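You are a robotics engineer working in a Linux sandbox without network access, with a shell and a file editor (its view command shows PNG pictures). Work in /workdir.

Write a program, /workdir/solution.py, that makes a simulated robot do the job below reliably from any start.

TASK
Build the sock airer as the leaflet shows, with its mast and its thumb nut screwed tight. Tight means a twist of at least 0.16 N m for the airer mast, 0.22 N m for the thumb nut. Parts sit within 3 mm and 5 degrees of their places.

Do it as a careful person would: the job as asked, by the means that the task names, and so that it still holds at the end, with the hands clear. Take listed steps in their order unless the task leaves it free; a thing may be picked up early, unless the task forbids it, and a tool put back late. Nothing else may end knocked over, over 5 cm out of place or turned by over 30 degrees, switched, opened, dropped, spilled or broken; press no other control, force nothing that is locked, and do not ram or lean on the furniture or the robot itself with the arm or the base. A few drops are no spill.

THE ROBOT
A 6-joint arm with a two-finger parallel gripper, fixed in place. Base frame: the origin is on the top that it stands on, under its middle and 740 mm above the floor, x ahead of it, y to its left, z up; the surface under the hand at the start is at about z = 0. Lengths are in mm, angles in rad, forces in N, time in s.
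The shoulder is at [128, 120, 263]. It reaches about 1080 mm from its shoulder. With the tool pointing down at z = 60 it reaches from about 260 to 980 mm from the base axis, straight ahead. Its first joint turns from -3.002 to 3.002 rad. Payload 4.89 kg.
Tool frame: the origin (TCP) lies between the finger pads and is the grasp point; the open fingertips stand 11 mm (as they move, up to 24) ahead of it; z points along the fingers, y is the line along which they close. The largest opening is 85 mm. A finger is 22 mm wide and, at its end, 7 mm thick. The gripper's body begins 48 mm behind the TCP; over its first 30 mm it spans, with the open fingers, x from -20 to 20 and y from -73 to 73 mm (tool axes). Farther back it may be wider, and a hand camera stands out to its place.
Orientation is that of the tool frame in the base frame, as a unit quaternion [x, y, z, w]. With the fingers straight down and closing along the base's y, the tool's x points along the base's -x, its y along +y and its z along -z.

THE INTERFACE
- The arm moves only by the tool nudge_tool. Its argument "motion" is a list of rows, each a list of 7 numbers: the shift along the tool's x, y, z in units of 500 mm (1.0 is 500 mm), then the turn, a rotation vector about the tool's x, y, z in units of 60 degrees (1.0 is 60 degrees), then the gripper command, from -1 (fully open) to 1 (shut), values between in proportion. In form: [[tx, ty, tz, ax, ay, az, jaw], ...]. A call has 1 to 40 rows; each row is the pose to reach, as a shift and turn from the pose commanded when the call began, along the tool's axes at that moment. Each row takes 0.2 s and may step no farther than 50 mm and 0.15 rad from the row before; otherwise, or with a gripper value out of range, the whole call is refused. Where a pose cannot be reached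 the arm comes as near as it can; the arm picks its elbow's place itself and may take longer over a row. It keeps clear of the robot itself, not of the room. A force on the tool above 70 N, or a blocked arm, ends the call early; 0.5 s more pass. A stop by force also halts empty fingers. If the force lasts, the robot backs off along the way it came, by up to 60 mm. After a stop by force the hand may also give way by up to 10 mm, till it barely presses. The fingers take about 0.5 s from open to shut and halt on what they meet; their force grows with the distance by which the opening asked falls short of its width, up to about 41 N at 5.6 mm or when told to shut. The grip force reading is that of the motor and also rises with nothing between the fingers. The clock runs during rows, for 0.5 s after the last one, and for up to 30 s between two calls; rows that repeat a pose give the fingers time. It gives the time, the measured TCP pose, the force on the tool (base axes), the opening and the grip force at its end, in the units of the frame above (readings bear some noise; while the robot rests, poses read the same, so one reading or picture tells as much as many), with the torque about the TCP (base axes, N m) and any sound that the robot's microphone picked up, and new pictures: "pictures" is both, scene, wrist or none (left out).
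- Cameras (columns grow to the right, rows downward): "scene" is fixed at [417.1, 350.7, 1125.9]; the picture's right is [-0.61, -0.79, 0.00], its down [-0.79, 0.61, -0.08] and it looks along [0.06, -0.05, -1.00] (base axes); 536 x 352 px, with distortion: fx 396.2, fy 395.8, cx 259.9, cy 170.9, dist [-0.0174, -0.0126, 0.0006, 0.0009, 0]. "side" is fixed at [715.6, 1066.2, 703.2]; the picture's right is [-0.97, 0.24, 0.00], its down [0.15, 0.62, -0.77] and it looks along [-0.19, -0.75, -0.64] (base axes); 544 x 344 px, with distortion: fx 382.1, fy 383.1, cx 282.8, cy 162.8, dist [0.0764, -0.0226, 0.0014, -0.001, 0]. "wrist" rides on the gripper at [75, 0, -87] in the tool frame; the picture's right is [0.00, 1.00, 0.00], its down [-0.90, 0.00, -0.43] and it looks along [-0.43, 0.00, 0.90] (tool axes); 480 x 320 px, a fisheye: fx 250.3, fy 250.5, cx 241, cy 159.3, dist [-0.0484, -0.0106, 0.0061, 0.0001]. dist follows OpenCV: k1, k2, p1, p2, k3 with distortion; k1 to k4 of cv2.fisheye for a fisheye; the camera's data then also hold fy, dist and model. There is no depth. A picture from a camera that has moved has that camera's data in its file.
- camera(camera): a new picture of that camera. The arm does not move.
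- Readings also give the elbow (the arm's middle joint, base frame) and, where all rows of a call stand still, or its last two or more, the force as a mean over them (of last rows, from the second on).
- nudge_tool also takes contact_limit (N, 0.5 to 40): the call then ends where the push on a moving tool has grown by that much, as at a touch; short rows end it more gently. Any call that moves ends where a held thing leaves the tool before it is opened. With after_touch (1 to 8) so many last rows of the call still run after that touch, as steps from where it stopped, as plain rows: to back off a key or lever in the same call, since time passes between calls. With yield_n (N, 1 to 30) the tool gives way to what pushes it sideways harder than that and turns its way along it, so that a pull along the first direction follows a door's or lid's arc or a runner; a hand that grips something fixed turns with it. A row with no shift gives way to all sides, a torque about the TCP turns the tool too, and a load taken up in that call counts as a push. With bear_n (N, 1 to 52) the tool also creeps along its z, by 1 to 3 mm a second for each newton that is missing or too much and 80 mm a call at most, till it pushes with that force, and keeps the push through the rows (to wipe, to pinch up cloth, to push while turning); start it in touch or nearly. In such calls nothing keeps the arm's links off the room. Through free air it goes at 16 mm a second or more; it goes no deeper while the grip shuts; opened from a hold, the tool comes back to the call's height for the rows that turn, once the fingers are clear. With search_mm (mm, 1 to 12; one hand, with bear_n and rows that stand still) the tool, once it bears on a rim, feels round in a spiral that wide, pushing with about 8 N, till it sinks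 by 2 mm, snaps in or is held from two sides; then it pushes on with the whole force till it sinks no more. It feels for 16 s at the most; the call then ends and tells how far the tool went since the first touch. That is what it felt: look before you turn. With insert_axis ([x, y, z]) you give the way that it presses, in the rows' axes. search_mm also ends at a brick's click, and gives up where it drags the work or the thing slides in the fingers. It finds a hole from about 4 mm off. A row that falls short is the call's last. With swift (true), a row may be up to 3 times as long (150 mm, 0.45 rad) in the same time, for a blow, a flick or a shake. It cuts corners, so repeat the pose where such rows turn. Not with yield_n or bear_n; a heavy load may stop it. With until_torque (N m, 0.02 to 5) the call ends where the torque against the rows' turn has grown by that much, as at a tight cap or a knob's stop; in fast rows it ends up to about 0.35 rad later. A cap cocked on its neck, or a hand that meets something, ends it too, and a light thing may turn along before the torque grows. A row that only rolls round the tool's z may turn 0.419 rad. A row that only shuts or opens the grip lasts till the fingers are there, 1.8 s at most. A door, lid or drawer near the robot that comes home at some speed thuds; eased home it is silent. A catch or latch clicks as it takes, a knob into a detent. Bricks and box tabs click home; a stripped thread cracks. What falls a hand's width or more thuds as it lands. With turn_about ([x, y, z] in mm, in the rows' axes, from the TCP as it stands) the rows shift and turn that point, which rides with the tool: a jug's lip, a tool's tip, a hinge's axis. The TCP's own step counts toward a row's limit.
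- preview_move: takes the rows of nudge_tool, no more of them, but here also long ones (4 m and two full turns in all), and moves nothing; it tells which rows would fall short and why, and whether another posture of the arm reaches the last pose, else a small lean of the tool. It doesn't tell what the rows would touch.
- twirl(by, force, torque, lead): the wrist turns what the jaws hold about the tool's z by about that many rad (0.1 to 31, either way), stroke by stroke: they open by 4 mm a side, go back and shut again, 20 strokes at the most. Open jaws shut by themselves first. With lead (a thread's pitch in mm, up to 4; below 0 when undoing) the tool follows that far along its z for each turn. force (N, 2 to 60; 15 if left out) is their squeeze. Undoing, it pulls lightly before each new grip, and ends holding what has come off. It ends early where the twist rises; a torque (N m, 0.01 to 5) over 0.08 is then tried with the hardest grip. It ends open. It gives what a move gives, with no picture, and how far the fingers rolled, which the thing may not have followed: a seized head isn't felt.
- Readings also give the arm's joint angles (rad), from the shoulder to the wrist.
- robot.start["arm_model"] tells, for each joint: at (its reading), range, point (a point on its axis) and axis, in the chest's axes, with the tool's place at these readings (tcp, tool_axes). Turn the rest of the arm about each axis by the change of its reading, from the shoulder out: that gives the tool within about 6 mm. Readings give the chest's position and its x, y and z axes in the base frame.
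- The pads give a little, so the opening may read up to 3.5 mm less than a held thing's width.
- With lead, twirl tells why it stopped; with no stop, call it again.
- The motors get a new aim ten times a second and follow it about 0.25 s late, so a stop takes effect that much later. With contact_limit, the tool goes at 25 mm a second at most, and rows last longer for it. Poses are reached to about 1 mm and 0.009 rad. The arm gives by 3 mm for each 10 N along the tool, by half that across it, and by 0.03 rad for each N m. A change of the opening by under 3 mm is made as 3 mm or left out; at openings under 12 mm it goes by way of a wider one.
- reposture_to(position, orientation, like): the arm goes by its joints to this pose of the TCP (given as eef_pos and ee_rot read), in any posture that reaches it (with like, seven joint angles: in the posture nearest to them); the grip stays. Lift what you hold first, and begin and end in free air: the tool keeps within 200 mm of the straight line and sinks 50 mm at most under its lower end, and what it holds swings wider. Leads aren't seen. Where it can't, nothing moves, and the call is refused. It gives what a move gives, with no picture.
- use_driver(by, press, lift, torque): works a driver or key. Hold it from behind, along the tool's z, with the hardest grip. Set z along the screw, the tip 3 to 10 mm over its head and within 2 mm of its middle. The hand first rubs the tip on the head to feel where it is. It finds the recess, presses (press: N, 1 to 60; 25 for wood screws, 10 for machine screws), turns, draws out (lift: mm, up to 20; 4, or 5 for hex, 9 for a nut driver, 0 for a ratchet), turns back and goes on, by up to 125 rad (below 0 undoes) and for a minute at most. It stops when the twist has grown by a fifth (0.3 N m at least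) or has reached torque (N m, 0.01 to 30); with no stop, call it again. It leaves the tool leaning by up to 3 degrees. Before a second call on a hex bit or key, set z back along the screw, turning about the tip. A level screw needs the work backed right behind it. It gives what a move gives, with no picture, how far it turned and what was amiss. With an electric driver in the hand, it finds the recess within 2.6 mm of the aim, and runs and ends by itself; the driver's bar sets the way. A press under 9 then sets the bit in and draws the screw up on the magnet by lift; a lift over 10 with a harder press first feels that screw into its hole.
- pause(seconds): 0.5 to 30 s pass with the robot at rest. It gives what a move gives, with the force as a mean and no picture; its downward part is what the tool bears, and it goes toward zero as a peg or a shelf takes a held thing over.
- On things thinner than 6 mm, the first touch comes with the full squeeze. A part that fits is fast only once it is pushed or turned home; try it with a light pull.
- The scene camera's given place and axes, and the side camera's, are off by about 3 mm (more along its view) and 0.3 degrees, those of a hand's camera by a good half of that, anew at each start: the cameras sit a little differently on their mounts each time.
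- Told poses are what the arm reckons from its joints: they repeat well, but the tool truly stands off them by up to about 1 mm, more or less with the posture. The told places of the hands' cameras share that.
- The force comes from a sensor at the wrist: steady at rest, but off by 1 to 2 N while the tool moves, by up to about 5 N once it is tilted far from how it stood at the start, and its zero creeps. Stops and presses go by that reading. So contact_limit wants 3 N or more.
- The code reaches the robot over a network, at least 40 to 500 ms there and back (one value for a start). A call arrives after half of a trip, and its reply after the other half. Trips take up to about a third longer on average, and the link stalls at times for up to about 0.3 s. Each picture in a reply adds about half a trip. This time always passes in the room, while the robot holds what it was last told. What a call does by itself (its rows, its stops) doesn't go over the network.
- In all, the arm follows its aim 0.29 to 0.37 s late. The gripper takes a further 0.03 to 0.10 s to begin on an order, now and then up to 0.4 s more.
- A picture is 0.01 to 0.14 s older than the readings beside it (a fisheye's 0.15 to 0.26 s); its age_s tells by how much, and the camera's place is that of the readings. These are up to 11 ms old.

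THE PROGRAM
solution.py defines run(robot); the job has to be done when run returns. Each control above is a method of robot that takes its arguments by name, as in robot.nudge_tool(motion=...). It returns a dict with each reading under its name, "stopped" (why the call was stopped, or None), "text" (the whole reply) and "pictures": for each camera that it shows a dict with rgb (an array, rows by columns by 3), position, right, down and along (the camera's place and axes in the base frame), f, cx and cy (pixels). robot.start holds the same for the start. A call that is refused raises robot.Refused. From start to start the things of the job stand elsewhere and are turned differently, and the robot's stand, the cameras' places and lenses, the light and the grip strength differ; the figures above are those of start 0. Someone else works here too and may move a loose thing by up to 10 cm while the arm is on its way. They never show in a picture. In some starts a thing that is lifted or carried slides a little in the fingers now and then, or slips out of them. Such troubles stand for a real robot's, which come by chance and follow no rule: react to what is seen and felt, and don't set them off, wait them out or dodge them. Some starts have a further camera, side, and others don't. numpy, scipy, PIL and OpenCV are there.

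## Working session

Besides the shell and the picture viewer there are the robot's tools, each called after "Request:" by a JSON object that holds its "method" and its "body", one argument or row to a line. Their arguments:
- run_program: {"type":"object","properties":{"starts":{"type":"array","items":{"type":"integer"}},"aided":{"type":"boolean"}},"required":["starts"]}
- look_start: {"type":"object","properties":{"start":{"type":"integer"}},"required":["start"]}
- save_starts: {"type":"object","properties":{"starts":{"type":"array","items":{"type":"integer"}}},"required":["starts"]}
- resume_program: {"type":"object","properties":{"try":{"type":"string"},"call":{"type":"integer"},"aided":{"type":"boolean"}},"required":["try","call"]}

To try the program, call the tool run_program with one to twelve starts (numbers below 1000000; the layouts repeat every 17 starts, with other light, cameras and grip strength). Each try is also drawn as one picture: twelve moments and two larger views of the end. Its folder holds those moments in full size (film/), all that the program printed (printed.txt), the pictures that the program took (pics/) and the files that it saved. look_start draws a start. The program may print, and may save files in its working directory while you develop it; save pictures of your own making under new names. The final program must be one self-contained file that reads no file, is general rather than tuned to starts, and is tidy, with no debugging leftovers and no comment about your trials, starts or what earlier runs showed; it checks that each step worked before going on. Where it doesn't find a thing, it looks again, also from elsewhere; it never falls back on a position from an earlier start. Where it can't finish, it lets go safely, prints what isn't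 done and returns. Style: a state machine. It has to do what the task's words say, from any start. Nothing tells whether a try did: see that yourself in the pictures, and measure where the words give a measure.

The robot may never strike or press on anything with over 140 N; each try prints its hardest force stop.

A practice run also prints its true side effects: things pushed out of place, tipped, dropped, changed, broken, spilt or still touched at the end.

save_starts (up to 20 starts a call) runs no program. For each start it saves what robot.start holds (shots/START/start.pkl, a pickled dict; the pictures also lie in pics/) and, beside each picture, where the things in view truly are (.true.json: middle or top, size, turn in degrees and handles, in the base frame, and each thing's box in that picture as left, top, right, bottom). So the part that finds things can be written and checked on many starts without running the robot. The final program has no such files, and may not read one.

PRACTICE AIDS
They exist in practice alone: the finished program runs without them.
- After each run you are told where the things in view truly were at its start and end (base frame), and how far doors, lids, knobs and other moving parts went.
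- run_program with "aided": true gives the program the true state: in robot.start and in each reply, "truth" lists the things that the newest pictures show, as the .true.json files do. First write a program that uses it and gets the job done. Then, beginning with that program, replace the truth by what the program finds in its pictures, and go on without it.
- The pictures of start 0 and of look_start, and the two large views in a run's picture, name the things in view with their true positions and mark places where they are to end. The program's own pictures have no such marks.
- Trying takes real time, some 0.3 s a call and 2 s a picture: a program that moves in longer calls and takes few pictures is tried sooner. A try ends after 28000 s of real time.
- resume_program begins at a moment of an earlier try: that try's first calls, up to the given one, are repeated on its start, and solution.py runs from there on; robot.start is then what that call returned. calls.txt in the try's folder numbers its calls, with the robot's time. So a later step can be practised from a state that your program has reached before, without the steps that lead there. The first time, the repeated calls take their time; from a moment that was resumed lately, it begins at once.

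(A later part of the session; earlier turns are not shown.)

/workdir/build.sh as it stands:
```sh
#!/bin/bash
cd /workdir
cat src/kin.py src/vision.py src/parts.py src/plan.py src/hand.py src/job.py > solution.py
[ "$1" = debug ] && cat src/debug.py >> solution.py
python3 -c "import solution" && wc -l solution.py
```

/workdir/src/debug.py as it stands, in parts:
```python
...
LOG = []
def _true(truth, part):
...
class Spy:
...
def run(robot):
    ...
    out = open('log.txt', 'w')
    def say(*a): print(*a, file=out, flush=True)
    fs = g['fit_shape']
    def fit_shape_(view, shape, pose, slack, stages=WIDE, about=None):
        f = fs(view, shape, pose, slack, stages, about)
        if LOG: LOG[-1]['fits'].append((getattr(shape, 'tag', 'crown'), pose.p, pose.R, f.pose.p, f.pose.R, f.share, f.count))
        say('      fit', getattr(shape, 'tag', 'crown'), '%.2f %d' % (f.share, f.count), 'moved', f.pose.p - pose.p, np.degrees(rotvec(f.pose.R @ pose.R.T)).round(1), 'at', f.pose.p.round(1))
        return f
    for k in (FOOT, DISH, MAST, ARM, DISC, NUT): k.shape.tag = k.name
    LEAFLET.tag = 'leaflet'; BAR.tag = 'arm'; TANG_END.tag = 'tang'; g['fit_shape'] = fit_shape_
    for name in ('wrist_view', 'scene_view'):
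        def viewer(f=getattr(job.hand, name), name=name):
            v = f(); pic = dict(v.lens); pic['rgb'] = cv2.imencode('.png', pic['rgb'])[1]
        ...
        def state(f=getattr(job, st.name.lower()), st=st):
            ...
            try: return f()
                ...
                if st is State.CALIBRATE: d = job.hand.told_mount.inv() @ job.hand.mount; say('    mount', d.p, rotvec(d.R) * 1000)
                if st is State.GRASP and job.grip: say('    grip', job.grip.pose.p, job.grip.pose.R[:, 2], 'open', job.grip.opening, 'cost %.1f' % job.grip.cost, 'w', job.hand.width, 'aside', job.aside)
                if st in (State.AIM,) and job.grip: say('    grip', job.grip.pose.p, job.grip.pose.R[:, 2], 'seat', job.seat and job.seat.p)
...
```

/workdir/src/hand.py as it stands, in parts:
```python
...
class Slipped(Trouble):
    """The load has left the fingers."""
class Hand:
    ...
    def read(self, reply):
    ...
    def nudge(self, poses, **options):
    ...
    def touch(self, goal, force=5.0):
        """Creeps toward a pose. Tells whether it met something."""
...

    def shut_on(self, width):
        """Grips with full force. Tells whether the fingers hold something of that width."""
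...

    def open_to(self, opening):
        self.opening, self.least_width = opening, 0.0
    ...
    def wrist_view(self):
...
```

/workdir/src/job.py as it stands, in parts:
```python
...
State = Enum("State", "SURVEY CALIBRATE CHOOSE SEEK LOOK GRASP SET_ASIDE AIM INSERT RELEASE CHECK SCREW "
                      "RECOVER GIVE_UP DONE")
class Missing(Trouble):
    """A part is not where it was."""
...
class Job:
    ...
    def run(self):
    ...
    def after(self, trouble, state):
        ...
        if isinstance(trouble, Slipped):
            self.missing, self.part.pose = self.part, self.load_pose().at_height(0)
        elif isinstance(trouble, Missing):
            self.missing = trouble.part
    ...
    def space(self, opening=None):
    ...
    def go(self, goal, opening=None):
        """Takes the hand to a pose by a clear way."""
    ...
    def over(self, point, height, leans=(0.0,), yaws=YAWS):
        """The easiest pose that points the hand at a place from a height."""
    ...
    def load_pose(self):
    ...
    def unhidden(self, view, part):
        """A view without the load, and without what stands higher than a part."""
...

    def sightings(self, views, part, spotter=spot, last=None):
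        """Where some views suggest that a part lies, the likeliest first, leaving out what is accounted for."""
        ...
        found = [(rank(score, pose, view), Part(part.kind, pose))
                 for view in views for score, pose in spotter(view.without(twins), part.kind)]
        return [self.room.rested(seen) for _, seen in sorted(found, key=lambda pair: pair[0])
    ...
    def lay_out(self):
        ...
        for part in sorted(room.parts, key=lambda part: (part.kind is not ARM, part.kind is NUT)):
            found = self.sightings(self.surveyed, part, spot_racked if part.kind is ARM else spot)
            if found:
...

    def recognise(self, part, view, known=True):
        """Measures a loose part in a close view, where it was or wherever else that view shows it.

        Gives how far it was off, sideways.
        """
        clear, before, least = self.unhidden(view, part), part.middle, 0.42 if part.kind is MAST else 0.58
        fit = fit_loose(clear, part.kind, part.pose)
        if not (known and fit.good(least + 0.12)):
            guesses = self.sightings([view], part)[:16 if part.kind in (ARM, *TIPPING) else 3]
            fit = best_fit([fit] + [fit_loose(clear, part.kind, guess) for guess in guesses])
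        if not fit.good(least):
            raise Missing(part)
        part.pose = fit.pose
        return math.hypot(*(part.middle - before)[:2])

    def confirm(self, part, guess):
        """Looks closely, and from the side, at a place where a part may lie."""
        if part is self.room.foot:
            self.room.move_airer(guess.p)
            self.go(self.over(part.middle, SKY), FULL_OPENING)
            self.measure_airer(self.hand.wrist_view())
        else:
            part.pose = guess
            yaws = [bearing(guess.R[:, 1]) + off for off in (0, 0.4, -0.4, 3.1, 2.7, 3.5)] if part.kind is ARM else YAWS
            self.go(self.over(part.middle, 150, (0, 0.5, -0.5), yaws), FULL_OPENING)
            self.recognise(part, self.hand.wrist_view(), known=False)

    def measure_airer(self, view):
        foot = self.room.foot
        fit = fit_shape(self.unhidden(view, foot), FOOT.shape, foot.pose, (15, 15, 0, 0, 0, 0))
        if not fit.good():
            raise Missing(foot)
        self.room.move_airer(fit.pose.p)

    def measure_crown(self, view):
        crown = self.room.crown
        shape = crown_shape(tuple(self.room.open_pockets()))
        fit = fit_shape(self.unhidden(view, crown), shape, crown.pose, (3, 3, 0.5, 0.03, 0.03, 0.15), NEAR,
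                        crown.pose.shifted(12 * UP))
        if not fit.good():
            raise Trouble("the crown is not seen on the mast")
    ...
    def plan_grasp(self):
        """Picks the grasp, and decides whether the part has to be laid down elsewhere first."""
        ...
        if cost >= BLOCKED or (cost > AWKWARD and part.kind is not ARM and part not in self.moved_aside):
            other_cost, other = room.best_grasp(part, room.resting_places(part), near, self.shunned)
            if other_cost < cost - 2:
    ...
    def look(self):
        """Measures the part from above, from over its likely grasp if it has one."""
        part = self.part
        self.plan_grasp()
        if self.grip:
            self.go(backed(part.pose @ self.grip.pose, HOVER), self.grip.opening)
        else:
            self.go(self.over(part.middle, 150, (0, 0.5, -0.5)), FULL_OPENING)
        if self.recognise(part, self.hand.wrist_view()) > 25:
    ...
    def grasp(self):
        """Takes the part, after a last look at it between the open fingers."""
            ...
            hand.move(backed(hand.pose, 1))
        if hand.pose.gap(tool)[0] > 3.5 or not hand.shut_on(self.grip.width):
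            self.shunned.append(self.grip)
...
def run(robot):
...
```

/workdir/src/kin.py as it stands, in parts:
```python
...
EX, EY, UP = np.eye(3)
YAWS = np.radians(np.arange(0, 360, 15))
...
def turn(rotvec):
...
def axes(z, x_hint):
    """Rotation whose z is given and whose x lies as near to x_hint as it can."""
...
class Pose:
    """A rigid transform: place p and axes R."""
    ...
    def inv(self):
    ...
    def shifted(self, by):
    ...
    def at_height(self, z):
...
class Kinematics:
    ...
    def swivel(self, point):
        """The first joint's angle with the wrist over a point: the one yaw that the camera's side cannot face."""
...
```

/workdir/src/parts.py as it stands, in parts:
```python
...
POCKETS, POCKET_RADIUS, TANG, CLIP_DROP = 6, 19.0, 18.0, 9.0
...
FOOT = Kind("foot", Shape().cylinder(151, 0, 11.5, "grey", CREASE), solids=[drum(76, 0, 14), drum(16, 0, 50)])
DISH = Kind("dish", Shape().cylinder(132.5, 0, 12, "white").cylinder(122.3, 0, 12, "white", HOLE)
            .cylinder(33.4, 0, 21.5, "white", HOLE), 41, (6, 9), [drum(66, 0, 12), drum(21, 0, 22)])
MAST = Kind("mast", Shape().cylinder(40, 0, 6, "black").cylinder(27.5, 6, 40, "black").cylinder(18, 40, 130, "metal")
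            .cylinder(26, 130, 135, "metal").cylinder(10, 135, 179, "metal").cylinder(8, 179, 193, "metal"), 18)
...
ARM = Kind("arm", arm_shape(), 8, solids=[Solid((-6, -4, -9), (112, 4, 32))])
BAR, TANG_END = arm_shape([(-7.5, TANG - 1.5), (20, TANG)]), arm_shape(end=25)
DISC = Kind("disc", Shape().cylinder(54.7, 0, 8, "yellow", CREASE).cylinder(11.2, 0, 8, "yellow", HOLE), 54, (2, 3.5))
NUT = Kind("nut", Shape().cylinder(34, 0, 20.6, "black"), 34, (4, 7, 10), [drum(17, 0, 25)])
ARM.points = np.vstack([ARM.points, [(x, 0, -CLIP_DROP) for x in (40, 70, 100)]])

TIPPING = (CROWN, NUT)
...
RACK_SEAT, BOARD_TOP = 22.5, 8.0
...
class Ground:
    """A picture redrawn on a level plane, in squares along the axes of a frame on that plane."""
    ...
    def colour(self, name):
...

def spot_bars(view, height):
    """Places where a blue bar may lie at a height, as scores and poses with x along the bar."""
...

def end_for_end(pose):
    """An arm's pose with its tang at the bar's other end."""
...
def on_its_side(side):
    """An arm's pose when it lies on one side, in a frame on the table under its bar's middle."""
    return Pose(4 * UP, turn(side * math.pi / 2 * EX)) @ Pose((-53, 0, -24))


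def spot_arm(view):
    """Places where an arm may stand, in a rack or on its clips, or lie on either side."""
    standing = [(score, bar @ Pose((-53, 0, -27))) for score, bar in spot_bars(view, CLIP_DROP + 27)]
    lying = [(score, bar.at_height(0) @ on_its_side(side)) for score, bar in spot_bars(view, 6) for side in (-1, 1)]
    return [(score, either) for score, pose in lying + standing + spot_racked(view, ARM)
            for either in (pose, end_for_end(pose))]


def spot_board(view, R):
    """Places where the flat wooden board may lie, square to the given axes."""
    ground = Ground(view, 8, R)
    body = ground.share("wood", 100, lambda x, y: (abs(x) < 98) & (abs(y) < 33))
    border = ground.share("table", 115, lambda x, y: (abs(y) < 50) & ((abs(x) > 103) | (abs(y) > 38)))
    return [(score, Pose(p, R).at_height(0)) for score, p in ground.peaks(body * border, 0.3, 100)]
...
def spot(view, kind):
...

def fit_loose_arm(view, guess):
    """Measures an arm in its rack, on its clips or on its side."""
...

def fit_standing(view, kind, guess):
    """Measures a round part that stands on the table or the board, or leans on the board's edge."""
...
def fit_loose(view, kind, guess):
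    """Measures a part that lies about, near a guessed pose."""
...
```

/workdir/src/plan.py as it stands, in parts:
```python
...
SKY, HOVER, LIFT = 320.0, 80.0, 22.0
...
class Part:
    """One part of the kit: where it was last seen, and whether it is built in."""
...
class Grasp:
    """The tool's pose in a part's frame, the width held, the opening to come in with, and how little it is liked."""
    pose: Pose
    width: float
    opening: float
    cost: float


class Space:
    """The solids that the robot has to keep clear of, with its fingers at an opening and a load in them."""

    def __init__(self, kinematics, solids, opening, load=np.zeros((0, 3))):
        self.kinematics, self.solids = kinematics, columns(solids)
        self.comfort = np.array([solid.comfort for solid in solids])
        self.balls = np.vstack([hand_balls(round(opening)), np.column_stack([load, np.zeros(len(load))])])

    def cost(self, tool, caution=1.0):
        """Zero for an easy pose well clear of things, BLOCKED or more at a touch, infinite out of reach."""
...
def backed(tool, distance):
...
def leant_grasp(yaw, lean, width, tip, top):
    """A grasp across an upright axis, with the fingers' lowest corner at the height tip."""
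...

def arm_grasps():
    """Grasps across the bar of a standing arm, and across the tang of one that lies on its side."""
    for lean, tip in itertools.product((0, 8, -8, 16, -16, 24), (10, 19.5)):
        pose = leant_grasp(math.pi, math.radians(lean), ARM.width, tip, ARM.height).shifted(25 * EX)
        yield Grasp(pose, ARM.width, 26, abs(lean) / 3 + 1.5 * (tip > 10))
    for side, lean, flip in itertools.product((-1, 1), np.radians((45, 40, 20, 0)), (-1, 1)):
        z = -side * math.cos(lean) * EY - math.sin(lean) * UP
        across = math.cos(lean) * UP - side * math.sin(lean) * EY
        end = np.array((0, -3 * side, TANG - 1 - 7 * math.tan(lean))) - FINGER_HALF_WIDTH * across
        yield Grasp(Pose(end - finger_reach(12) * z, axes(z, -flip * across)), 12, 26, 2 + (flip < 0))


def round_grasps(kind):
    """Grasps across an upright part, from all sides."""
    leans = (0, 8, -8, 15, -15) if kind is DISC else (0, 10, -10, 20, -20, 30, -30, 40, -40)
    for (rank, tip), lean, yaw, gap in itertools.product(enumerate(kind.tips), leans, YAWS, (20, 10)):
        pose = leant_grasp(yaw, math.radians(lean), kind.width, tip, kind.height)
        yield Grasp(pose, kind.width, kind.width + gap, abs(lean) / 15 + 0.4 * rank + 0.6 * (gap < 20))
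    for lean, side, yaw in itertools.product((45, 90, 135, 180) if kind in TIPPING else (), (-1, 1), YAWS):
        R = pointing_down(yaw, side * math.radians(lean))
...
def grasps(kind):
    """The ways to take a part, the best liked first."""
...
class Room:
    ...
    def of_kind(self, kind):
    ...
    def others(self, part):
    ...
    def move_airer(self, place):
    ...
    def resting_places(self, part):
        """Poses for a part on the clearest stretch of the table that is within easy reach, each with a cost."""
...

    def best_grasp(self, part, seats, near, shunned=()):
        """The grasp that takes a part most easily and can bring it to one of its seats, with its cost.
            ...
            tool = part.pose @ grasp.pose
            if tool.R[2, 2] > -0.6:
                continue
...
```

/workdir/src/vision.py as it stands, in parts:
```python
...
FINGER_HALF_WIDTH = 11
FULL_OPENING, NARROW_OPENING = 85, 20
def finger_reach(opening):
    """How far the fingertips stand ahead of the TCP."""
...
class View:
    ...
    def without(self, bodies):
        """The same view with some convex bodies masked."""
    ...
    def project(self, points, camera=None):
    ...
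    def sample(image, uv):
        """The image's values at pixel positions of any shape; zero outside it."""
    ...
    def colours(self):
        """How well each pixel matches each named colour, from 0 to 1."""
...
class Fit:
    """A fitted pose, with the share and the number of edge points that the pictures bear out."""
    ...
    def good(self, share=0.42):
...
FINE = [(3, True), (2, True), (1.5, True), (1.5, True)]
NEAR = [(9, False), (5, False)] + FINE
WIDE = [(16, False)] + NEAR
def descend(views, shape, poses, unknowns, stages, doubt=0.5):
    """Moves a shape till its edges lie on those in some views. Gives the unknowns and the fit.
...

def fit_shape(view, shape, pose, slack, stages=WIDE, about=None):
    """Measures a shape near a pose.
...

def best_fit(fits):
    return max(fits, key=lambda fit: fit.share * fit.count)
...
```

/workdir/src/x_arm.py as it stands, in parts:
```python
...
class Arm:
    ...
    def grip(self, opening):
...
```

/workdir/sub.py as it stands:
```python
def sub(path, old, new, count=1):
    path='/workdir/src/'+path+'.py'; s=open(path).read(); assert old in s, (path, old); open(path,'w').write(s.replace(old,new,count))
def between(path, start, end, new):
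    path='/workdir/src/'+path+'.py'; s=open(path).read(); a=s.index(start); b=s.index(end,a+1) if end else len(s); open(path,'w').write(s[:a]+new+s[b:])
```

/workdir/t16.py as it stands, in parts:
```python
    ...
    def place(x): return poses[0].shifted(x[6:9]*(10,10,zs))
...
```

View /workdir/v/a.png

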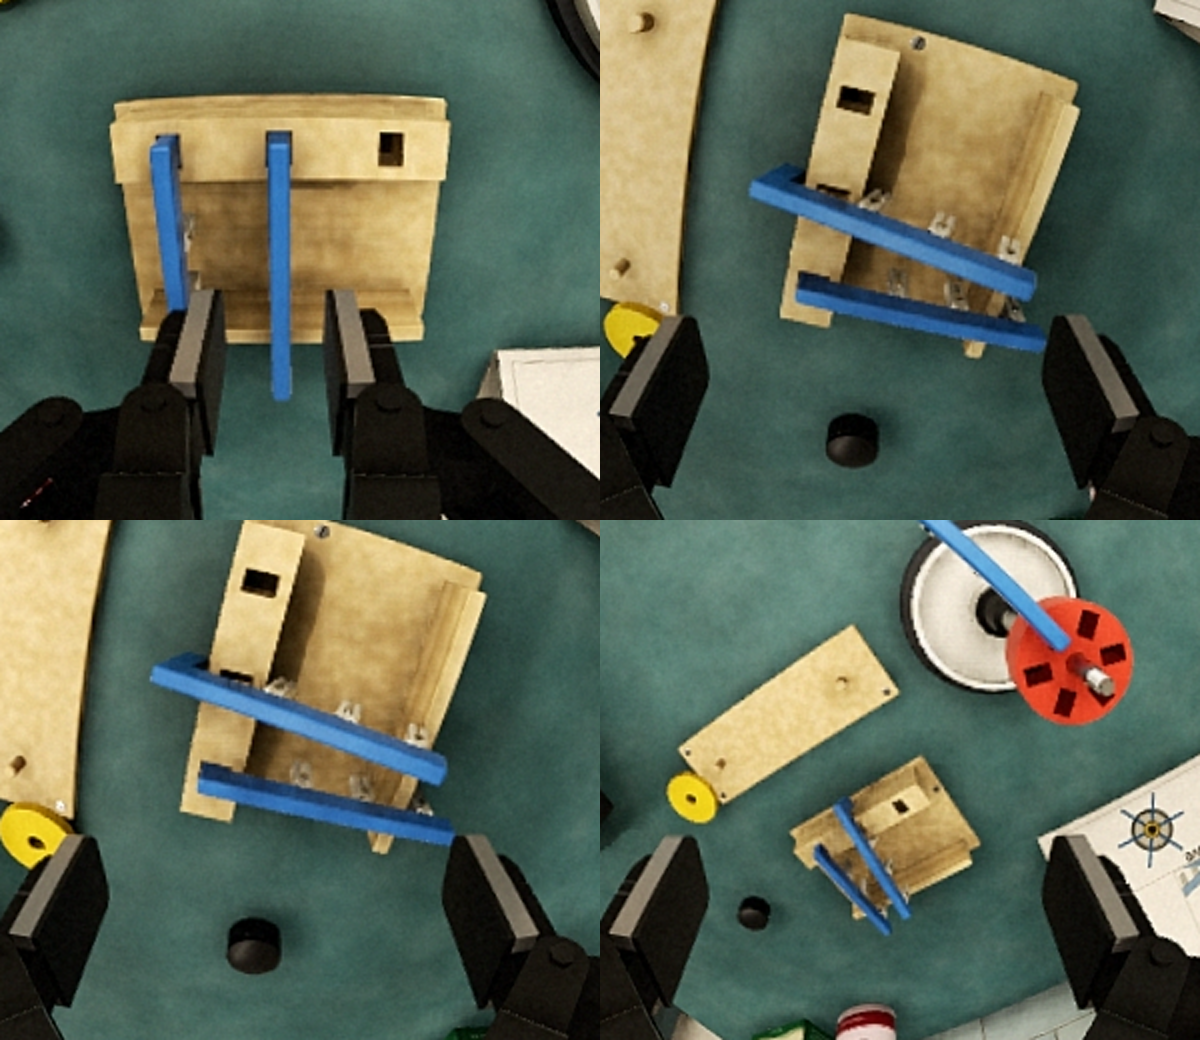

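```bash
cd /workdir && cp -r src src_bak_033 && cat > p8.py <<'EOF'
from sub import *
# --- vision: joint fit
between('vision','def fit_shape(view','def best_fit','''def fit_jointly(views, shape, pose, slack, stages, about):
    """Measures a shape near a pose, in one view or several.

    slack is how far it may be off, in mm along and rad round the axes of the frame `about`;
    a zero holds that freedom fixed.
    """
    steps, local = np.diag(slack)[np.flatnonzero(slack)], about.inv() @ pose

    def moved(x):
        step = x @ steps
        return [about @ Pose(step[:3], turn(step[3:])) @ local] * len(views)

    return descend(views, shape, moved, len(steps), stages)[1]


def fit_shape(view, shape, pose, slack, stages=WIDE, about=None):
    """Measures a shape in one view, with its slack in the base's axes unless told otherwise."""
    fit = fit_jointly([view], shape, pose, slack, stages, about or Pose(pose.p))
    if fit.share < 0.85 and stages is not FINE:
        fine = fit_jointly([view], shape, pose, slack, FINE, about or Pose(pose.p))
        return fine if fine.count > 1.1 * fit.count else fit
    return fit


''')
# --- parts
sub('parts','''ARM.points = np.vstack(''','''BAR_MIDDLE = np.array([53, 0, 24.75])
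ARM.points = np.vstack(''')
between('parts','def spot_bars','def end_for_end','''def spot_arm(view):
    """Places where an arm may be, each as if it stood in a rack. Which end bears the tang is left open."""
    ground, spots = Ground(view, RACK_SEAT + 27), []
    labels, count = ndimage.label(ground.colour("blue") > 0.4)
    for index in np.flatnonzero(np.bincount(labels.ravel())[1:] * ground.step ** 2 > 350) + 1:
        points = ground.points[labels == index]
        middle, way, length = long_axis(points)
        if 70 < length < 150 and len(points) * ground.step ** 2 < 24 * length:
            spots.append((1 - abs(length - 118) / 60, Pose(middle, axes(UP, way)) @ Pose((-53, 0, -27))))
    return spots


''')
sub('parts','def spot_arm(view):\n    """Places where an arm may be,','''def long_axis(points):
    """The middle, the direction and the length of a long cloud of points."""
    way = np.linalg.svd(points - points.mean(0), full_matrices=False)[2][0]
    along = points @ way
    return points.mean(0) + way * ((along.max() + along.min()) / 2 - along.mean()), way, np.ptp(along)


def spot_arm(view):
    """Places where an arm may be,''')
between('parts','def spot_arm(view):\n    """Places where an arm may stand, in a rack or','def spot_board','')
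sub('parts','turn(side * math.pi / 2 * EX)) @ Pose((-53, 0, -24))','turn(side * math.pi / 2 * EX)) @ Pose(-BAR_MIDDLE)')
between('parts','def fit_loose_arm','def fit_standing','''def blue_clouds(views, place):
    """The two largest clouds of points round a place that most views show in blue, and none in another colour."""
    steps = np.arange(-140, 141, 2.5)
    grid = np.stack(np.meshgrid(place[0] + steps, place[1] + steps, np.arange(1.5, 100, 3)), -1)
    votes = np.zeros(grid.shape[:3])
    for view in views:
        uv = view.project(grid)
        votes += view.sample(view.usable * np.where(view.colours["blue"] > 0.3, 1, -4).astype(np.float32), uv)
    blue = votes > len(views) / 2 + 0.2
    labels = ndimage.label(ndimage.binary_dilation(blue, iterations=4))[0] * blue
    sizes = np.bincount(labels[blue], minlength=1)
    return [grid[labels == index] for index in np.argsort(-sizes)[:2] if sizes[index] > 100]


def fit_fallen_arm(views, last):
    """Measures an arm in any posture near its last pose. One that hides its tang is taken to point as it did."""
    fits = [Fit(last, 0.0, 0)]
    for cloud in blue_clouds(views, last(BAR_MIDDLE)):
        middle, way, length = long_axis(cloud)
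        telling = [view for view in views if view.sample(view.usable, view.project(cloud)).mean() > 0.4]
        for end, roll in itertools.product((-1, 1), YAWS[::3]) if 70 < length < 160 and len(telling) > 1 else ():
            about = Pose(middle, axes(end * way, UP) @ turn(roll * UP) @ axes(EX, UP))
            fits.append(fit_jointly(telling, ARM.shape, about @ Pose(-BAR_MIDDLE), (8, 4, 4, 0.3, 0.08, 0.08), NEAR, about))
    return max(fits, key=lambda fit: fit.share * fit.count * (1 + 0.015 * fit.pose.R[:, 0] @ last.R[:, 0]))


def fit_loose_arm(view, guess):
    """Measures an arm whose posture is known."""
    racked = guess.R[2, 2] > 0.99 and abs(guess.p[2] - RACK_SEAT) < 3
    return fit_shape(view, BAR if racked else ARM.shape, guess, (8, 8, 0, 0, 0, 0.05), about=Pose(guess(BAR_MIDDLE)))


''')
# --- plan
sub('plan','''    """The tool's pose in a part's frame, the width held, the opening to come in with, and how little it is liked."""
    pose: Pose
    width: float
    opening: float
    cost: float
''','''    """The tool's pose in a part's frame, the width held, the opening to come in with, and how little it is liked.

    A rough grasp only serves to lay the part down elsewhere.
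    """
    pose: Pose
    width: float
    opening: float
    cost: float
    rough: bool = False

    @property
    def widths(self):
        """Between which openings the fingers hold the part."""
        return (5, self.opening - 5) if self.rough else (self.width - 4, self.width + 2)
''')
between('plan','def arm_grasps','def round_grasps','''def arm_grasps():
    """Grasps across the bar from above; for a fallen arm, also from all round the bar, and across the tang."""
    for lean, tip in itertools.product((0, 8, -8, 16, -16, 24), (10, 19.5)):
        pose = leant_grasp(math.pi, math.radians(lean), ARM.width, tip, ARM.height).shifted(25 * EX)
        yield Grasp(pose, ARM.width, 26, abs(lean) / 3 + 1.5 * (tip > 10))
    for along, roll, lean, past, yaw in itertools.product(
            (20.5, 55, 85), np.arange(-180, 180, 22.5), (0, 15, -15, 30, -30), (5, 2), (math.pi, 0)):
        if abs(roll) <= 45 or (along < 30 and not lean):
            pose = leant_grasp(yaw, math.radians(lean), ARM.width, -past, 7)
            pose = Pose((along, 0, BAR_MIDDLE[2]), turn(math.radians(roll) * EX)) @ pose
            yield Grasp(pose, 13.5 if roll else ARM.width, 26, 4 + abs(lean) / 15 - past / 3 + 3 * (roll % 90 > 0), True)
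    for side, lean, flip in itertools.product((-1, 1), np.radians((45, 40, 20, 0, -45)), (-1, 1)):
        z = -side * math.cos(lean) * EY - math.sin(lean) * UP
        across = math.cos(lean) * UP - side * math.sin(lean) * EY
        end = np.array((0, -3 * side, TANG - 1 - 7 * math.tan(abs(lean)))) - FINGER_HALF_WIDTH * across
        yield Grasp(Pose(end - finger_reach(12) * z, axes(z, -flip * across)), 12, 26, 2 + (flip < 0), True)


''')
sub('plan','def best_grasp(self, part, seats, near, shunned=()):','def best_grasp(self, part, seats, near, shunned=(), rough=False):')
sub('plan','if tool.R[2, 2] > -0.6:','if tool.R[2, 2] > -0.6 or grasp.rough > rough:')
# --- hand
between('hand','    def shut_on','    def open_to','''    def shut_on(self, least, most):
        """Grips with full force. Tells whether the fingers hold something of a width between those given."""
        self.opening = 0.0
        self.nudge([self.pose] * 2)
        if least < self.width < most:
            self.least_width = min(least, self.width - 3)
        return self.holding

''')
# --- job
sub('job','hand.shut_on(self.grip.width)','hand.shut_on(*self.grip.widths)')
sub('job','room.best_grasp(part, room.resting_places(part), near, self.shunned)','room.best_grasp(part, room.resting_places(part), near, self.shunned, rough=True)')
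sub('job','''            self.missing, self.part.pose = self.part, self.load_pose().at_height(0)
''','''            self.part.pose = self.load_pose().at_height(0)
            self.missing = None if self.part.kind is ARM else self.part
''')
sub('job','def sightings(self, views, part, spotter=spot, last=None):','def sightings(self, views, part, last=None):')
sub('job','in spotter(view.without(twins), part.kind)]','in spot(view.without(twins), part.kind)]')
sub('job','self.sightings(self.surveyed, part, spot_racked if part.kind is ARM else spot)','self.sightings(self.surveyed, part)')
between('job','    def recognise(self','    def measure_airer','''    def recognise(self, part, view, known=True):
        """Measures a loose part in a close view, where it was or wherever else near there that view shows it.

        Gives how far it was off, sideways.
        """
        clear, before, least = self.unhidden(view, part), part.middle, 0.42 if part.kind is MAST else 0.58
        fit = fit_loose(clear, part.kind, part.pose)
        if part.kind is not ARM and not (known and fit.good(least + 0.12)):
            guesses = [guess for guess in self.sightings([view], part) if math.dist(guess(part.kind.middle), before) < 140]
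            fit = best_fit([fit] + [fit_loose(clear, part.kind, guess) for guess in guesses[:16 if part.kind in TIPPING else 3]])
        if not fit.good(least):
            raise Missing(part)
        part.pose = fit.pose
        return math.hypot(*(part.middle - before)[:2])

    def views_round(self, point):
        """Views of a place from four sides."""
        views, ahead = [], self.hand.kinematics.swivel(point)
        for yaw in ahead + np.array((0.25, 0.75, 1.25, 1.75)) * math.pi:
            poses = (self.over(point, height, (0.2, 0, 0.5, -0.3), (yaw, yaw - 0.4, yaw + 0.4)) for height in (150, 230, SKY))
            pose = next((pose for pose in poses if self.space(FULL_OPENING).cost(pose, 2) < 2), None)
            if pose:
                self.go(pose, FULL_OPENING)
                views.append(self.hand.wrist_view())
        return views

    def confirm(self, part, guess):
        """Looks closely at a place where a part may lie."""
        if part is self.room.foot:
            self.room.move_airer(guess.p)
            self.go(self.over(part.middle, SKY), FULL_OPENING)
            return self.measure_airer(self.hand.wrist_view())
        part.pose = guess
        if part.kind is not ARM:
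            self.go(self.over(part.middle, 150, (0, 0.5, -0.5)), FULL_OPENING)
            return self.recognise(part, self.hand.wrist_view(), known=False)
        twins = [other.pose(ARM.shape.edges[:, 0]) for other in self.room.others(part) if other.kind is ARM]
        fit = fit_fallen_arm([view.without(twins) for view in self.views_round(part.middle)], guess)
        if not fit.good(0.5):
            raise Missing(part)
        part.pose = fit.pose

''')
sub('job','''        part = self.part
        self.plan_grasp()
        if self.grip:
            self.go(backed(''','''        part = self.part
        if part.kind is ARM and part.troubles:
            self.confirm(part, part.pose)
        self.plan_grasp()
        if self.grip:
            self.go(backed(''')
EOF
python3 p8.py && grep -n "spot_bars\|spot_racked" src/*.py; cat >> src/debug.py <<'EOF'
EOF
python3 - <<'EOF'
import re
s=open('/workdir/src/debug.py').read()
s=s.replace("""    for k in (FOOT, DISH, MAST, ARM, DISC, NUT)""","""    ffa = g['fit_fallen_arm']
    def ffa_(views, last):
        t = time.time(); f = ffa(views, last); R = f.pose.R
        LOG[-1]['fallen'] = (len(views), last.p, last.R, f.pose.p, f.pose.R)
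        say('      fallen %.2f %d' % (f.share, f.count), 'mid', f.pose(BAR_MIDDLE).round(), 'x', R[:, 0], 'z', R[:, 2], 'tilt %.0f' % np.degrees(np.arccos(R[2, 2])), 'truth', _true(spy.truth, Part(ARM, f.pose)), '%.0f s' % (time.time() - t)); return f
    g['fit_fallen_arm'] = ffa_
    for k in (FOOT, DISH, MAST, ARM, DISC, NUT)""")
s=s.replace("'w', job.hand.width, 'aside', job.aside)","'w', job.hand.width, 'aside', job.aside, 'rough', job.grip.rough)")
open('/workdir/src/debug.py','w').write(s)
EOF
./build.sh debug; python3 -c "
from lg import *
print(axes(EX,UP), len(grasps(ARM)))
a=Pose((0,0,0),axes(EY,UP)@turn(0*UP)@axes(EX,UP)); print(a.R)"; grep -n "^LOOK arm" runs/033_start18/log.txt | head -3;  grep -n "^LOOK arm" runs/033_start23/log.txt | head -3
```

```text
1898 solution.py
[[ 0.  0.  1.]
 [ 0. -1.  0.]
 [ 1.  0.  0.]] 376
[[ 0. -1.  0.]
 [ 1.  0.  0.]
 [ 0.  0.  1.]]
133:LOOK arm call 97 t 323
155:LOOK arm call 114 t 353
177:LOOK arm call 131 t 384
183:LOOK arm call 117 t 338
205:LOOK arm call 134 t 369
228:LOOK arm call 159 t 407
```

```bash
cd /workdir && cat > e3.py <<'EOF'
hand,room=job.hand,job.room
rng=np.random.default_rng(int(open('/workdir/seed.txt').read()))
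grasp0,choose0=job.grasp,job.choose
dropped=set()
def grasp():
    nxt=grasp0(); part=job.part
    if part.kind is ARM and part not in dropped:
        dropped.add(part); h=rng.uniform(35,75); pitch=rng.uniform(0,min(0.6,(h-25)/90)); roll=rng.normal(0,0.08); yaw=rng.normal(0,0.06)
        now=job.load_pose(); goal=part.pose.shifted(h*UP)@Pose((25,rng.normal(0,2),25),turn((roll,pitch,yaw)))@Pose((-25,0,-25))
        hand.touch(goal@job.grip.pose,4); hand.open_to(20)
        say('  DROP h %.0f pitch %.2f roll %.2f'%(h,pitch,roll)); raise Slipped('test')
    return nxt
def choose():
    nxt=choose0()
    return State.DONE if all(a.fitted for a in room.of_kind(ARM)) else nxt
job.grasp,job.choose=grasp,choose
job.run()
EOF
echo 1 > seed.txt; echo "033_start18 97 e3.py" > resume.txt; cat runs/033_start18/calls.txt | sed -n 95,99p
```

```text
95 308.8 s nudge_tool
96 310.3 s nudge_tool
97 310.5 s camera
98 319.1 s nudge_tool
99 319.3 s camera
```

Request:
{"method": "resume_program", "body": {
  "try": "033_start18",
  "call": 97,
  "aided": true
}}

```text
start 18: the program ran to its end; ended at 908 s after 274 calls; force stops 0; side effects: none; picture: runs/034_start18/film.png
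truly, at the start (base frame, mm): airer foot middle [375.0, -539.0, 25.0], turned 80.0 degrees; drip dish middle [135.0, -429.0, 11.0], turned 65.0 degrees; slotted crown middle [215.0, -232.0, 12.0], turned 44.0 degrees; airer arm middle [416.0, -223.0, 34.0], turned 0.0 degrees; airer arm middle [416.0, -265.0, 34.0], turned 0.0 degrees; airer arm middle [416.0, -307.0, 34.0], turned 0.0 degrees; airer arm middle [416.0, -743.0, 34.0], turned 0.0 degrees; airer arm middle [416.0, -785.0, 34.0], turned 0.0 degrees; airer arm middle [416.0, -827.0, 34.0], turned 0.0 degrees; locking disc middle [233.0, -797.0, 12.0], turned 64.0 degrees; airer mast middle [91.0, -687.0, 15.0], turned -94.0 degrees; thumb nut middle [207.0, -566.0, 13.0], turned -15.0 degrees; sock airer leaflet middle [611.0, -476.0, 133.0], turned -87.0 degrees
truly, at the end (base frame, mm): airer foot middle [375.0, -539.0, 25.0], turned 80.0 degrees; drip dish middle [375.0, -539.0, 25.0], turned 64.0 degrees; slotted crown middle [375.0, -539.0, 183.0], turned 20.0 degrees; airer arm middle [443.0, -514.0, 187.0], turned 20.0 degrees; airer arm middle [388.0, -468.0, 187.0], turned 80.0 degrees; airer arm middle [307.0, -563.0, 187.0], turned -160.0 degrees; airer arm middle [320.0, -492.0, 187.0], turned 140.0 degrees; airer arm middle [430.0, -585.0, 187.0], turned -40.0 degrees; airer arm middle [362.0, -610.0, 187.0], turned -100.0 degrees; locking disc middle [233.0, -797.0, 12.0], turned 64.0 degrees; airer mast middle [375.0, -539.0, 133.0], turned 71.0 degrees; thumb nut middle [207.0, -566.0, 13.0], turned -15.0 degrees; sock airer leaflet middle [611.0, -476.0, 133.0], turned -87.0 degrees
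grasp, arm: test
grasp, arm: test
grasp, arm: test
grasp, arm: test
grasp, arm: the arm fell short
grasp, arm: test
calls 271 views 60 real 528 s
```

```bash
cd /workdir && grep -n "DROP\|fallen\|TROUBLE\|rough\|SET_ASIDE\|leant\|over seat" runs/034_start18/log.txt | cut -c1-200
```

```text
22:    grip [25.   0.  43.5] [ 0.  0. -1.] open 26 cost 1.5 w 7.9 aside False rough False
23:  DROP h 55 pitch 0.32 roll 0.03
30:      fallen 0.86 1061 mid [ 401. -740.   69.] x [ 0.99 -0.07  0.1 ] z [-0.1   0.01  1.  ] tilt 6 truth [ 1.4 -0.3 -0.2] tilt 5 1 s
36:    grip [25.  0. 34.] [ 0.  0. -1.] open 26 cost 0.0 w 7.9 aside False rough False
45:    over seat -1.1 miss [0.1  0.39]
58:    grip [25.  0. 34.] [ 0.  0. -1.] open 26 cost 0.0 w 7.9 aside False rough False
59:  DROP h 52 pitch 0.25 roll 0.05
66:      fallen 0.86 1000 mid [ 418. -290.   44.] x [ 1.   -0.09  0.02] z [ 0.09  0.99 -0.07] tilt 94 truth [ 0.8 -0.1  1.3] tilt 90 1 s
72:    grip [  0.   -22.46  18.13] [ 0.    0.77 -0.64] open 26 cost 2.0 w 12.0 aside True rough True
73:SET_ASIDE arm call 73 t 133
82:    grip [25.   0.  43.5] [ 0.  0. -1.] open 26 cost 1.5 w 7.9 aside False rough False
83:  DROP h 65 pitch 0.24 roll -0.06
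90:      fallen 0.94 1168 mid [ 426. -789.   53.] x [ 0.98 -0.01 -0.22] z [ 0.22 -0.01  0.98] tilt 13 truth [ 1.   0.4 -0.4] tilt 13 1 s
96:    grip [25.  0. 34.] [ 0.  0. -1.] open 26 cost 0.0 w 7.9 aside False rough False
106:    over seat -3.5 miss [ 0.73 -0.31]
119:    grip [25.  0. 34.] [ 0.  0. -1.] open 26 cost 0.0 w 7.9 aside False rough False
120:  DROP h 53 pitch 0.04 roll -0.02
127:      fallen 0.87 1087 mid [ 424. -266.   53.] x [ 0.98 -0.04 -0.22] z [0.22 0.01 0.98] tilt 13 truth [ 0.4 -0.2 -1.4] tilt 13 1 s
133:    grip [25.  0. 34.] [ 0.  0. -1.] open 26 cost 0.0 w 7.9 aside False rough False
143:    over seat -1.9 miss [0.87 1.09]
156:    grip [25.   0.  43.5] [ 0.  0. -1.] open 26 cost 1.5 w 7.9 aside False rough False
166:    over seat -1.0 miss [0.45 0.44]
179:    grip [25.  0. 34.] [ 0.  0. -1.] open 26 cost 0.0 w 7.9 aside False rough False
180:  DROP h 64 pitch 0.23 roll -0.03
187:      fallen 0.88 1108 mid [ 422. -213.   54.] x [ 0.96 -0.18 -0.21] z [0.22 0.01 0.98] tilt 13 truth [-0.1  0.5 -0.7] tilt 13 1 s
193:    grip [25.  0. 34.] [ 0.  0. -1.] open 26 cost 0.0 w 7.9 aside False rough False
202:    over seat -1.4 miss [ 0.19 -0.19]
214:      fallen 0.92 1145 mid [  66. -424.   33.] x [ 0.7   0.71 -0.  ] z [-0.02  0.02  1.  ] tilt 2 truth [ 0.4 -1.  -1.7] tilt 0 1 s
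220:    grip [28.97 -0.   36.1 ] [-0.28  0.   -0.96] open 26 cost 5.3 w 7.9 aside False rough False
230:    over seat -0.4 miss [ 0.01 -0.49]
```

```bash
cd /workdir; sed -i 's/roll=rng.normal(0,0.08); yaw=rng.normal(0,0.06)/roll=rng.normal(0,0.2); yaw=rng.normal(0,0.12)/' e3.py; echo 2 > seed.txt; echo "033_start23 117 e3.py" > resume.txt
```

```text
(no output)
```

Request:
{"method": "resume_program", "body": {
  "try": "033_start23",
  "call": 117,
  "aided": true
}}

```text
start 23: the program ran to its end; ended at 1598 s after 598 calls; force stops 0; side effects: none; picture: runs/035_start23/film.png
truly, at the start (base frame, mm): airer foot middle [509.0, -264.0, 25.0], turned -179.0 degrees; drip dish middle [693.0, -219.0, 11.0], turned -177.0 degrees; slotted crown middle [604.0, -419.0, 12.0], turned 96.0 degrees; airer arm middle [877.0, -416.0, 34.0], turned -90.0 degrees; airer arm middle [835.0, -416.0, 34.0], turned -90.0 degrees; airer arm middle [793.0, -416.0, 34.0], turned -90.0 degrees; airer arm middle [357.0, -416.0, 34.0], turned -90.0 degrees; airer arm middle [315.0, -416.0, 34.0], turned -90.0 degrees; airer arm middle [273.0, -416.0, 34.0], turned -90.0 degrees; locking disc middle [184.0, -265.0, 8.0], turned -13.0 degrees; airer mast middle [358.0, -106.0, 15.0], turned -86.0 degrees; thumb nut middle [140.0, -410.0, 13.0], turned -146.0 degrees; sock airer leaflet middle [643.0, -604.0, 133.0], turned 175.0 degrees; wool rinse flask cap middle [128.0, -645.0, 177.0], turned -178.0 degrees
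truly, at the end (base frame, mm): airer foot middle [509.0, -264.0, 25.0], turned -179.0 degrees; drip dish middle [508.0, -264.0, 25.0], turned -178.0 degrees; slotted crown middle [509.0, -264.0, 184.0], turned 105.0 degrees; airer arm middle [877.0, -416.0, 34.0], turned -90.0 degrees; airer arm middle [835.0, -416.0, 34.0], turned -90.0 degrees; airer arm middle [736.0, -80.0, 4.0], turned 0.0 degrees; airer arm middle [490.0, -194.0, 183.0], turned 105.0 degrees; airer arm middle [439.0, -245.0, 185.0], turned 165.0 degrees; airer arm middle [578.0, -282.0, 189.0], turned -15.0 degrees; locking disc middle [184.0, -265.0, 8.0], turned -13.0 degrees; airer mast middle [509.0, -264.0, 133.0], turned -35.0 degrees; thumb nut middle [140.0, -410.0, 13.0], turned -146.0 degrees
grasp, arm: test
grasp, arm: it slipped out of the fingers
grasp, arm: test
grasp, arm: there is no room to take it
grasp, arm: test
grasp, arm: test
aim, arm: it slipped out of the fingers
grasp, arm: it slipped out of the fingers
set_aside, arm: it slipped out of the fingers
grasp, arm: it has moved
set_aside, arm: it slipped out of the fingers
look, arm: the arm is not where it was
look, arm: the arm is not where it was
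grasp, arm: the arm is not where it was
look, arm: the arm is not where it was
grasp, arm: the arm is not where it was
grasp, arm: the arm is not where it was
grasp, arm: the arm is not where it was
not done: arm, arm, arm, disc, nut
calls 595 views 190 real 966 s
```

```bash
cd /workdir && grep -n "DROP\|fallen\|TROUBLE\|rough True\|SET_ASIDE\|leant\|over seat" runs/035_start23/log.txt | cut -c1-200
```

```text
23:  DROP h 45 pitch 0.07 roll -0.08
30:      fallen 0.81 1003 mid [ 384. -408.   10.] x [-0.96 -0.29  0.03] z [ 0.29 -0.96  0.04] tilt 88 truth [0.7 0.7 0.2] tilt 90 1 s
36:  TROUBLE Slipped('it slipped out of the fingers')
38:    grip [  0. -21.   6.] [0. 1. 0.] open 26 cost 2.0 w 0.0 aside True rough True
45:      fallen 0.81 1028 mid [ 399. -403.   11.] x [-0.91 -0.4   0.09] z [ 0.41 -0.88  0.24] tilt 76 truth [ 0.2  0.2 -1.2] tilt 90 1 s
51:    grip [ 20.5  -20.33  33.17] [ 0.    0.92 -0.38] open 26 cost 6.3 w 14.3 aside True rough True
52:SET_ASIDE arm call 46 t 73
62:  DROP h 64 pitch 0.08 roll 0.15
69:      fallen 0.76 960 mid [ 316. -416.   49.] x [ 0.   -1.    0.01] z [ 0.25 -0.01 -0.97] tilt 166 truth [-2.6  0.2 28.7] tilt 0 1 s
73:  TROUBLE Trouble('there is no room to take it')
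80:      fallen 0.74 930 mid [ 315. -417.   47.] x [-0. -1.  0.] z [-0.03  0.    1.  ] tilt 2 truth [ 0.6 -0.7 -1.2] tilt 0 1 s
96:    over seat -0.6 miss [ 0.01 -0.04]
110:  DROP h 57 pitch 0.05 roll -0.07
117:      fallen 0.89 1117 mid [ 274. -423.   53.] x [ 0.05 -0.98 -0.21] z [ 0.   -0.21  0.98] tilt 12 truth [-0.2  0.  -1.8] tilt 13 1 s
132:    over seat -2.6 miss [ 0.25 -0.46]
144:      fallen 0.85 1076 mid [733. -44.   4.] x [ 1.    0.08 -0.  ] z [-0.08  1.    0.04] tilt 88 truth [-0.4 -0.8 -0.5] tilt 90 1 s
150:    grip [  0.   -22.46  18.13] [ 0.    0.77 -0.64] open 26 cost 2.0 w 12.0 aside True rough True
151:SET_ASIDE arm call 184 t 285
159:      fallen 0.90 1136 mid [735. -65.  34.] x [-0.85  0.52 -0.  ] z [0.   0.01 1.  ] tilt 0 truth [-0.4 -1.4 -1.1] tilt 0 1 s
176:    over seat -0.5 miss [0.47 0.33]
190:  DROP h 60 pitch 0.38 roll -0.12
197:      fallen 0.75 955 mid [ 787. -404.   69.] x [ 0.01 -0.99  0.1 ] z [-0.    0.1   0.99] tilt 6 truth [-0.2 -0.3 -1.3] tilt 5 1 s
205:  TROUBLE Slipped('it slipped out of the fingers')
214:      fallen 0.88 1037 mid [ 737. -301.    5.] x [ 0.18 -0.98  0.01] z [ 0.98  0.18 -0.12] tilt 97 truth [-1.2  0.1  3. ] tilt 90 1 s
220:  TROUBLE Slipped('it slipped out of the fingers')
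222:    grip [  0.   -23.31  12.32] [ 0.    0.94 -0.34] open 26 cost 2.0 w 0.0 aside True rough True
229:      fallen 0.88 1110 mid [ 761. -284.    6.] x [-0.15 -0.99  0.02] z [ 0.99 -0.15 -0.07] tilt 94 truth [-0.7 -0.1  2.5] tilt 90 1 s
235:    grip [  0.   -23.31  12.32] [ 0.    0.94 -0.34] open 26 cost 2.0 w 12.0 aside True rough True
236:SET_ASIDE arm call 309 t 464
237:  TROUBLE Slipped('it slipped out of the fingers')
245:      fallen 0.69 808 mid [720. -71.  56.] x [-1.    0.    0.04] z [0.04 0.01 1.  ] tilt 2 truth [-17.4  14.   38.7] tilt 90 1 s
251:  TROUBLE Trouble('it has moved')
252:    grip [20.5   0.   43.75] [ 0.  0. -1.] open 26 cost 2.3 w 26.3 aside True rough True
259:      fallen 0.84 1068 mid [737. -71.   4.] x [ 1.   -0.01  0.01] z [ 0.01  0.99 -0.16] tilt 99 truth [-0.4 -0.   1.8] tilt 90 1 s
265:    grip [  0.   -22.46  18.13] [ 0.    0.77 -0.64] open 26 cost 2.0 w 12.0 aside True rough True
266:SET_ASIDE arm call 344 t 522
267:  TROUBLE Slipped('it slipped out of the fingers')
275:      fallen 0.82 943 mid [ 763. -196.    4.] x [-0.56 -0.83  0.  ] z [ 0.83 -0.56  0.04] tilt 88 truth [-0.6 -0.3 -0.2] tilt 90 1 s
281:    grip [  0.   -23.31  12.32] [ 0.    0.94 -0.34] open 26 cost 2.0 w 12.0 aside True rough True
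282:SET_ASIDE arm call 363 t 557
290:      fallen 0.70 860 mid [738. -67.  27.] x [ 0.99 -0.01  0.15] z [ 0.01  1.   -0.04] tilt 93 truth [ 1.9 -0.6 23.7] tilt 90 1 s
293:  TROUBLE Missing('the arm is not where it was')
306:      fallen 0.86 1079 mid [736. -67.   4.] x [ 1.   -0.01 -0.01] z [0.01 1.   0.02] tilt 89 truth [-0.2 -0.6 -0.1] tilt 90 1 s
312:      fallen 0.70 857 mid [738. -67.  29.] x [ 0.99 -0.01  0.16] z [ 0.02  1.   -0.06] tilt 94 truth [ 1.9 -0.7 26.1] tilt 90 1 s
315:  TROUBLE Missing('the arm is not where it was')
328:      fallen 0.88 1101 mid [736. -67.   5.] x [ 1.   -0.   -0.01] z [0.   1.   0.07] tilt 86 truth [-0.  -0.3 -0.1] tilt 90 1 s
334:      fallen 0.71 903 mid [739. -67.  26.] x [ 1.   -0.01  0.03] z [0.   1.   0.09] tilt 85 truth [ 3.3 -0.4 20.9] tilt 90 1 s
340:  TROUBLE Missing('the arm is not where it was')
341:    grip [  0.   -22.46  18.13] [ 0.    0.77 -0.64] open 26 cost 2.0 w 26.3 aside True rough True
354:      fallen 0.85 1073 mid [736. -67.   5.] x [ 1.   -0.   -0.01] z [0.   1.   0.05] tilt 87 truth [-0.3 -0.4 -0. ] tilt 90 1 s
360:      fallen 0.70 862 mid [738. -67.  34.] x [ 0.98 -0.01  0.18] z [0.01 1.   0.01] tilt 89 truth [ 2.3 -0.7 30.3] tilt 90 1 s
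363:  TROUBLE Missing('the arm is not where it was')
376:      fallen 0.85 1066 mid [736. -67.   5.] x [ 1.   -0.   -0.01] z [0.   1.   0.06] tilt 87 truth [ 0.  -0.3  0.2] tilt 90 1 s
382:      fallen 0.72 892 mid [740. -67.  24.] x [ 0.99 -0.   -0.12] z [-0.07  0.83 -0.55] tilt 124 truth [ 5.4  1.8 28. ] tilt 90 1 s
388:  TROUBLE Missing('the arm is not where it was')
389:    grip [  0. -21.   6.] [0. 1. 0.] open 26 cost 2.0 w 26.0 aside True rough True
402:      fallen 0.85 1069 mid [736. -67.   4.] x [ 1.   -0.01 -0.01] z [0.01 1.   0.03] tilt 89 truth [-0.2 -0.4 -0.3] tilt 90 1 s
408:      fallen 0.72 905 mid [740. -67.  25.] x [ 0.99  0.   -0.15] z [-0.09  0.81 -0.58] tilt 126 truth [ 5.4  2.1 28.7] tilt 90 1 s
414:  TROUBLE Missing('the arm is not where it was')
415:    grip [  0. -21.   6.] [0. 1. 0.] open 26 cost 2.0 w 26.0 aside True rough True
428:      fallen 0.88 1108 mid [736. -67.   5.] x [ 1.   -0.   -0.01] z [0.  1.  0.1] tilt 84 truth [-0.1 -0.3 -0.5] tilt 90 1 s
434:      fallen 0.76 960 mid [737. -67.  27.] x [ 0.99 -0.01  0.17] z [-0.    1.    0.05] tilt 87 truth [ 1.  -0.5 21.9] tilt 90 1 s
440:  TROUBLE Missing('the arm is not where it was')
441:    grip [  0.   -22.46  18.13] [ 0.    0.77 -0.64] open 26 cost 2.0 w 26.3 aside True rough True
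```

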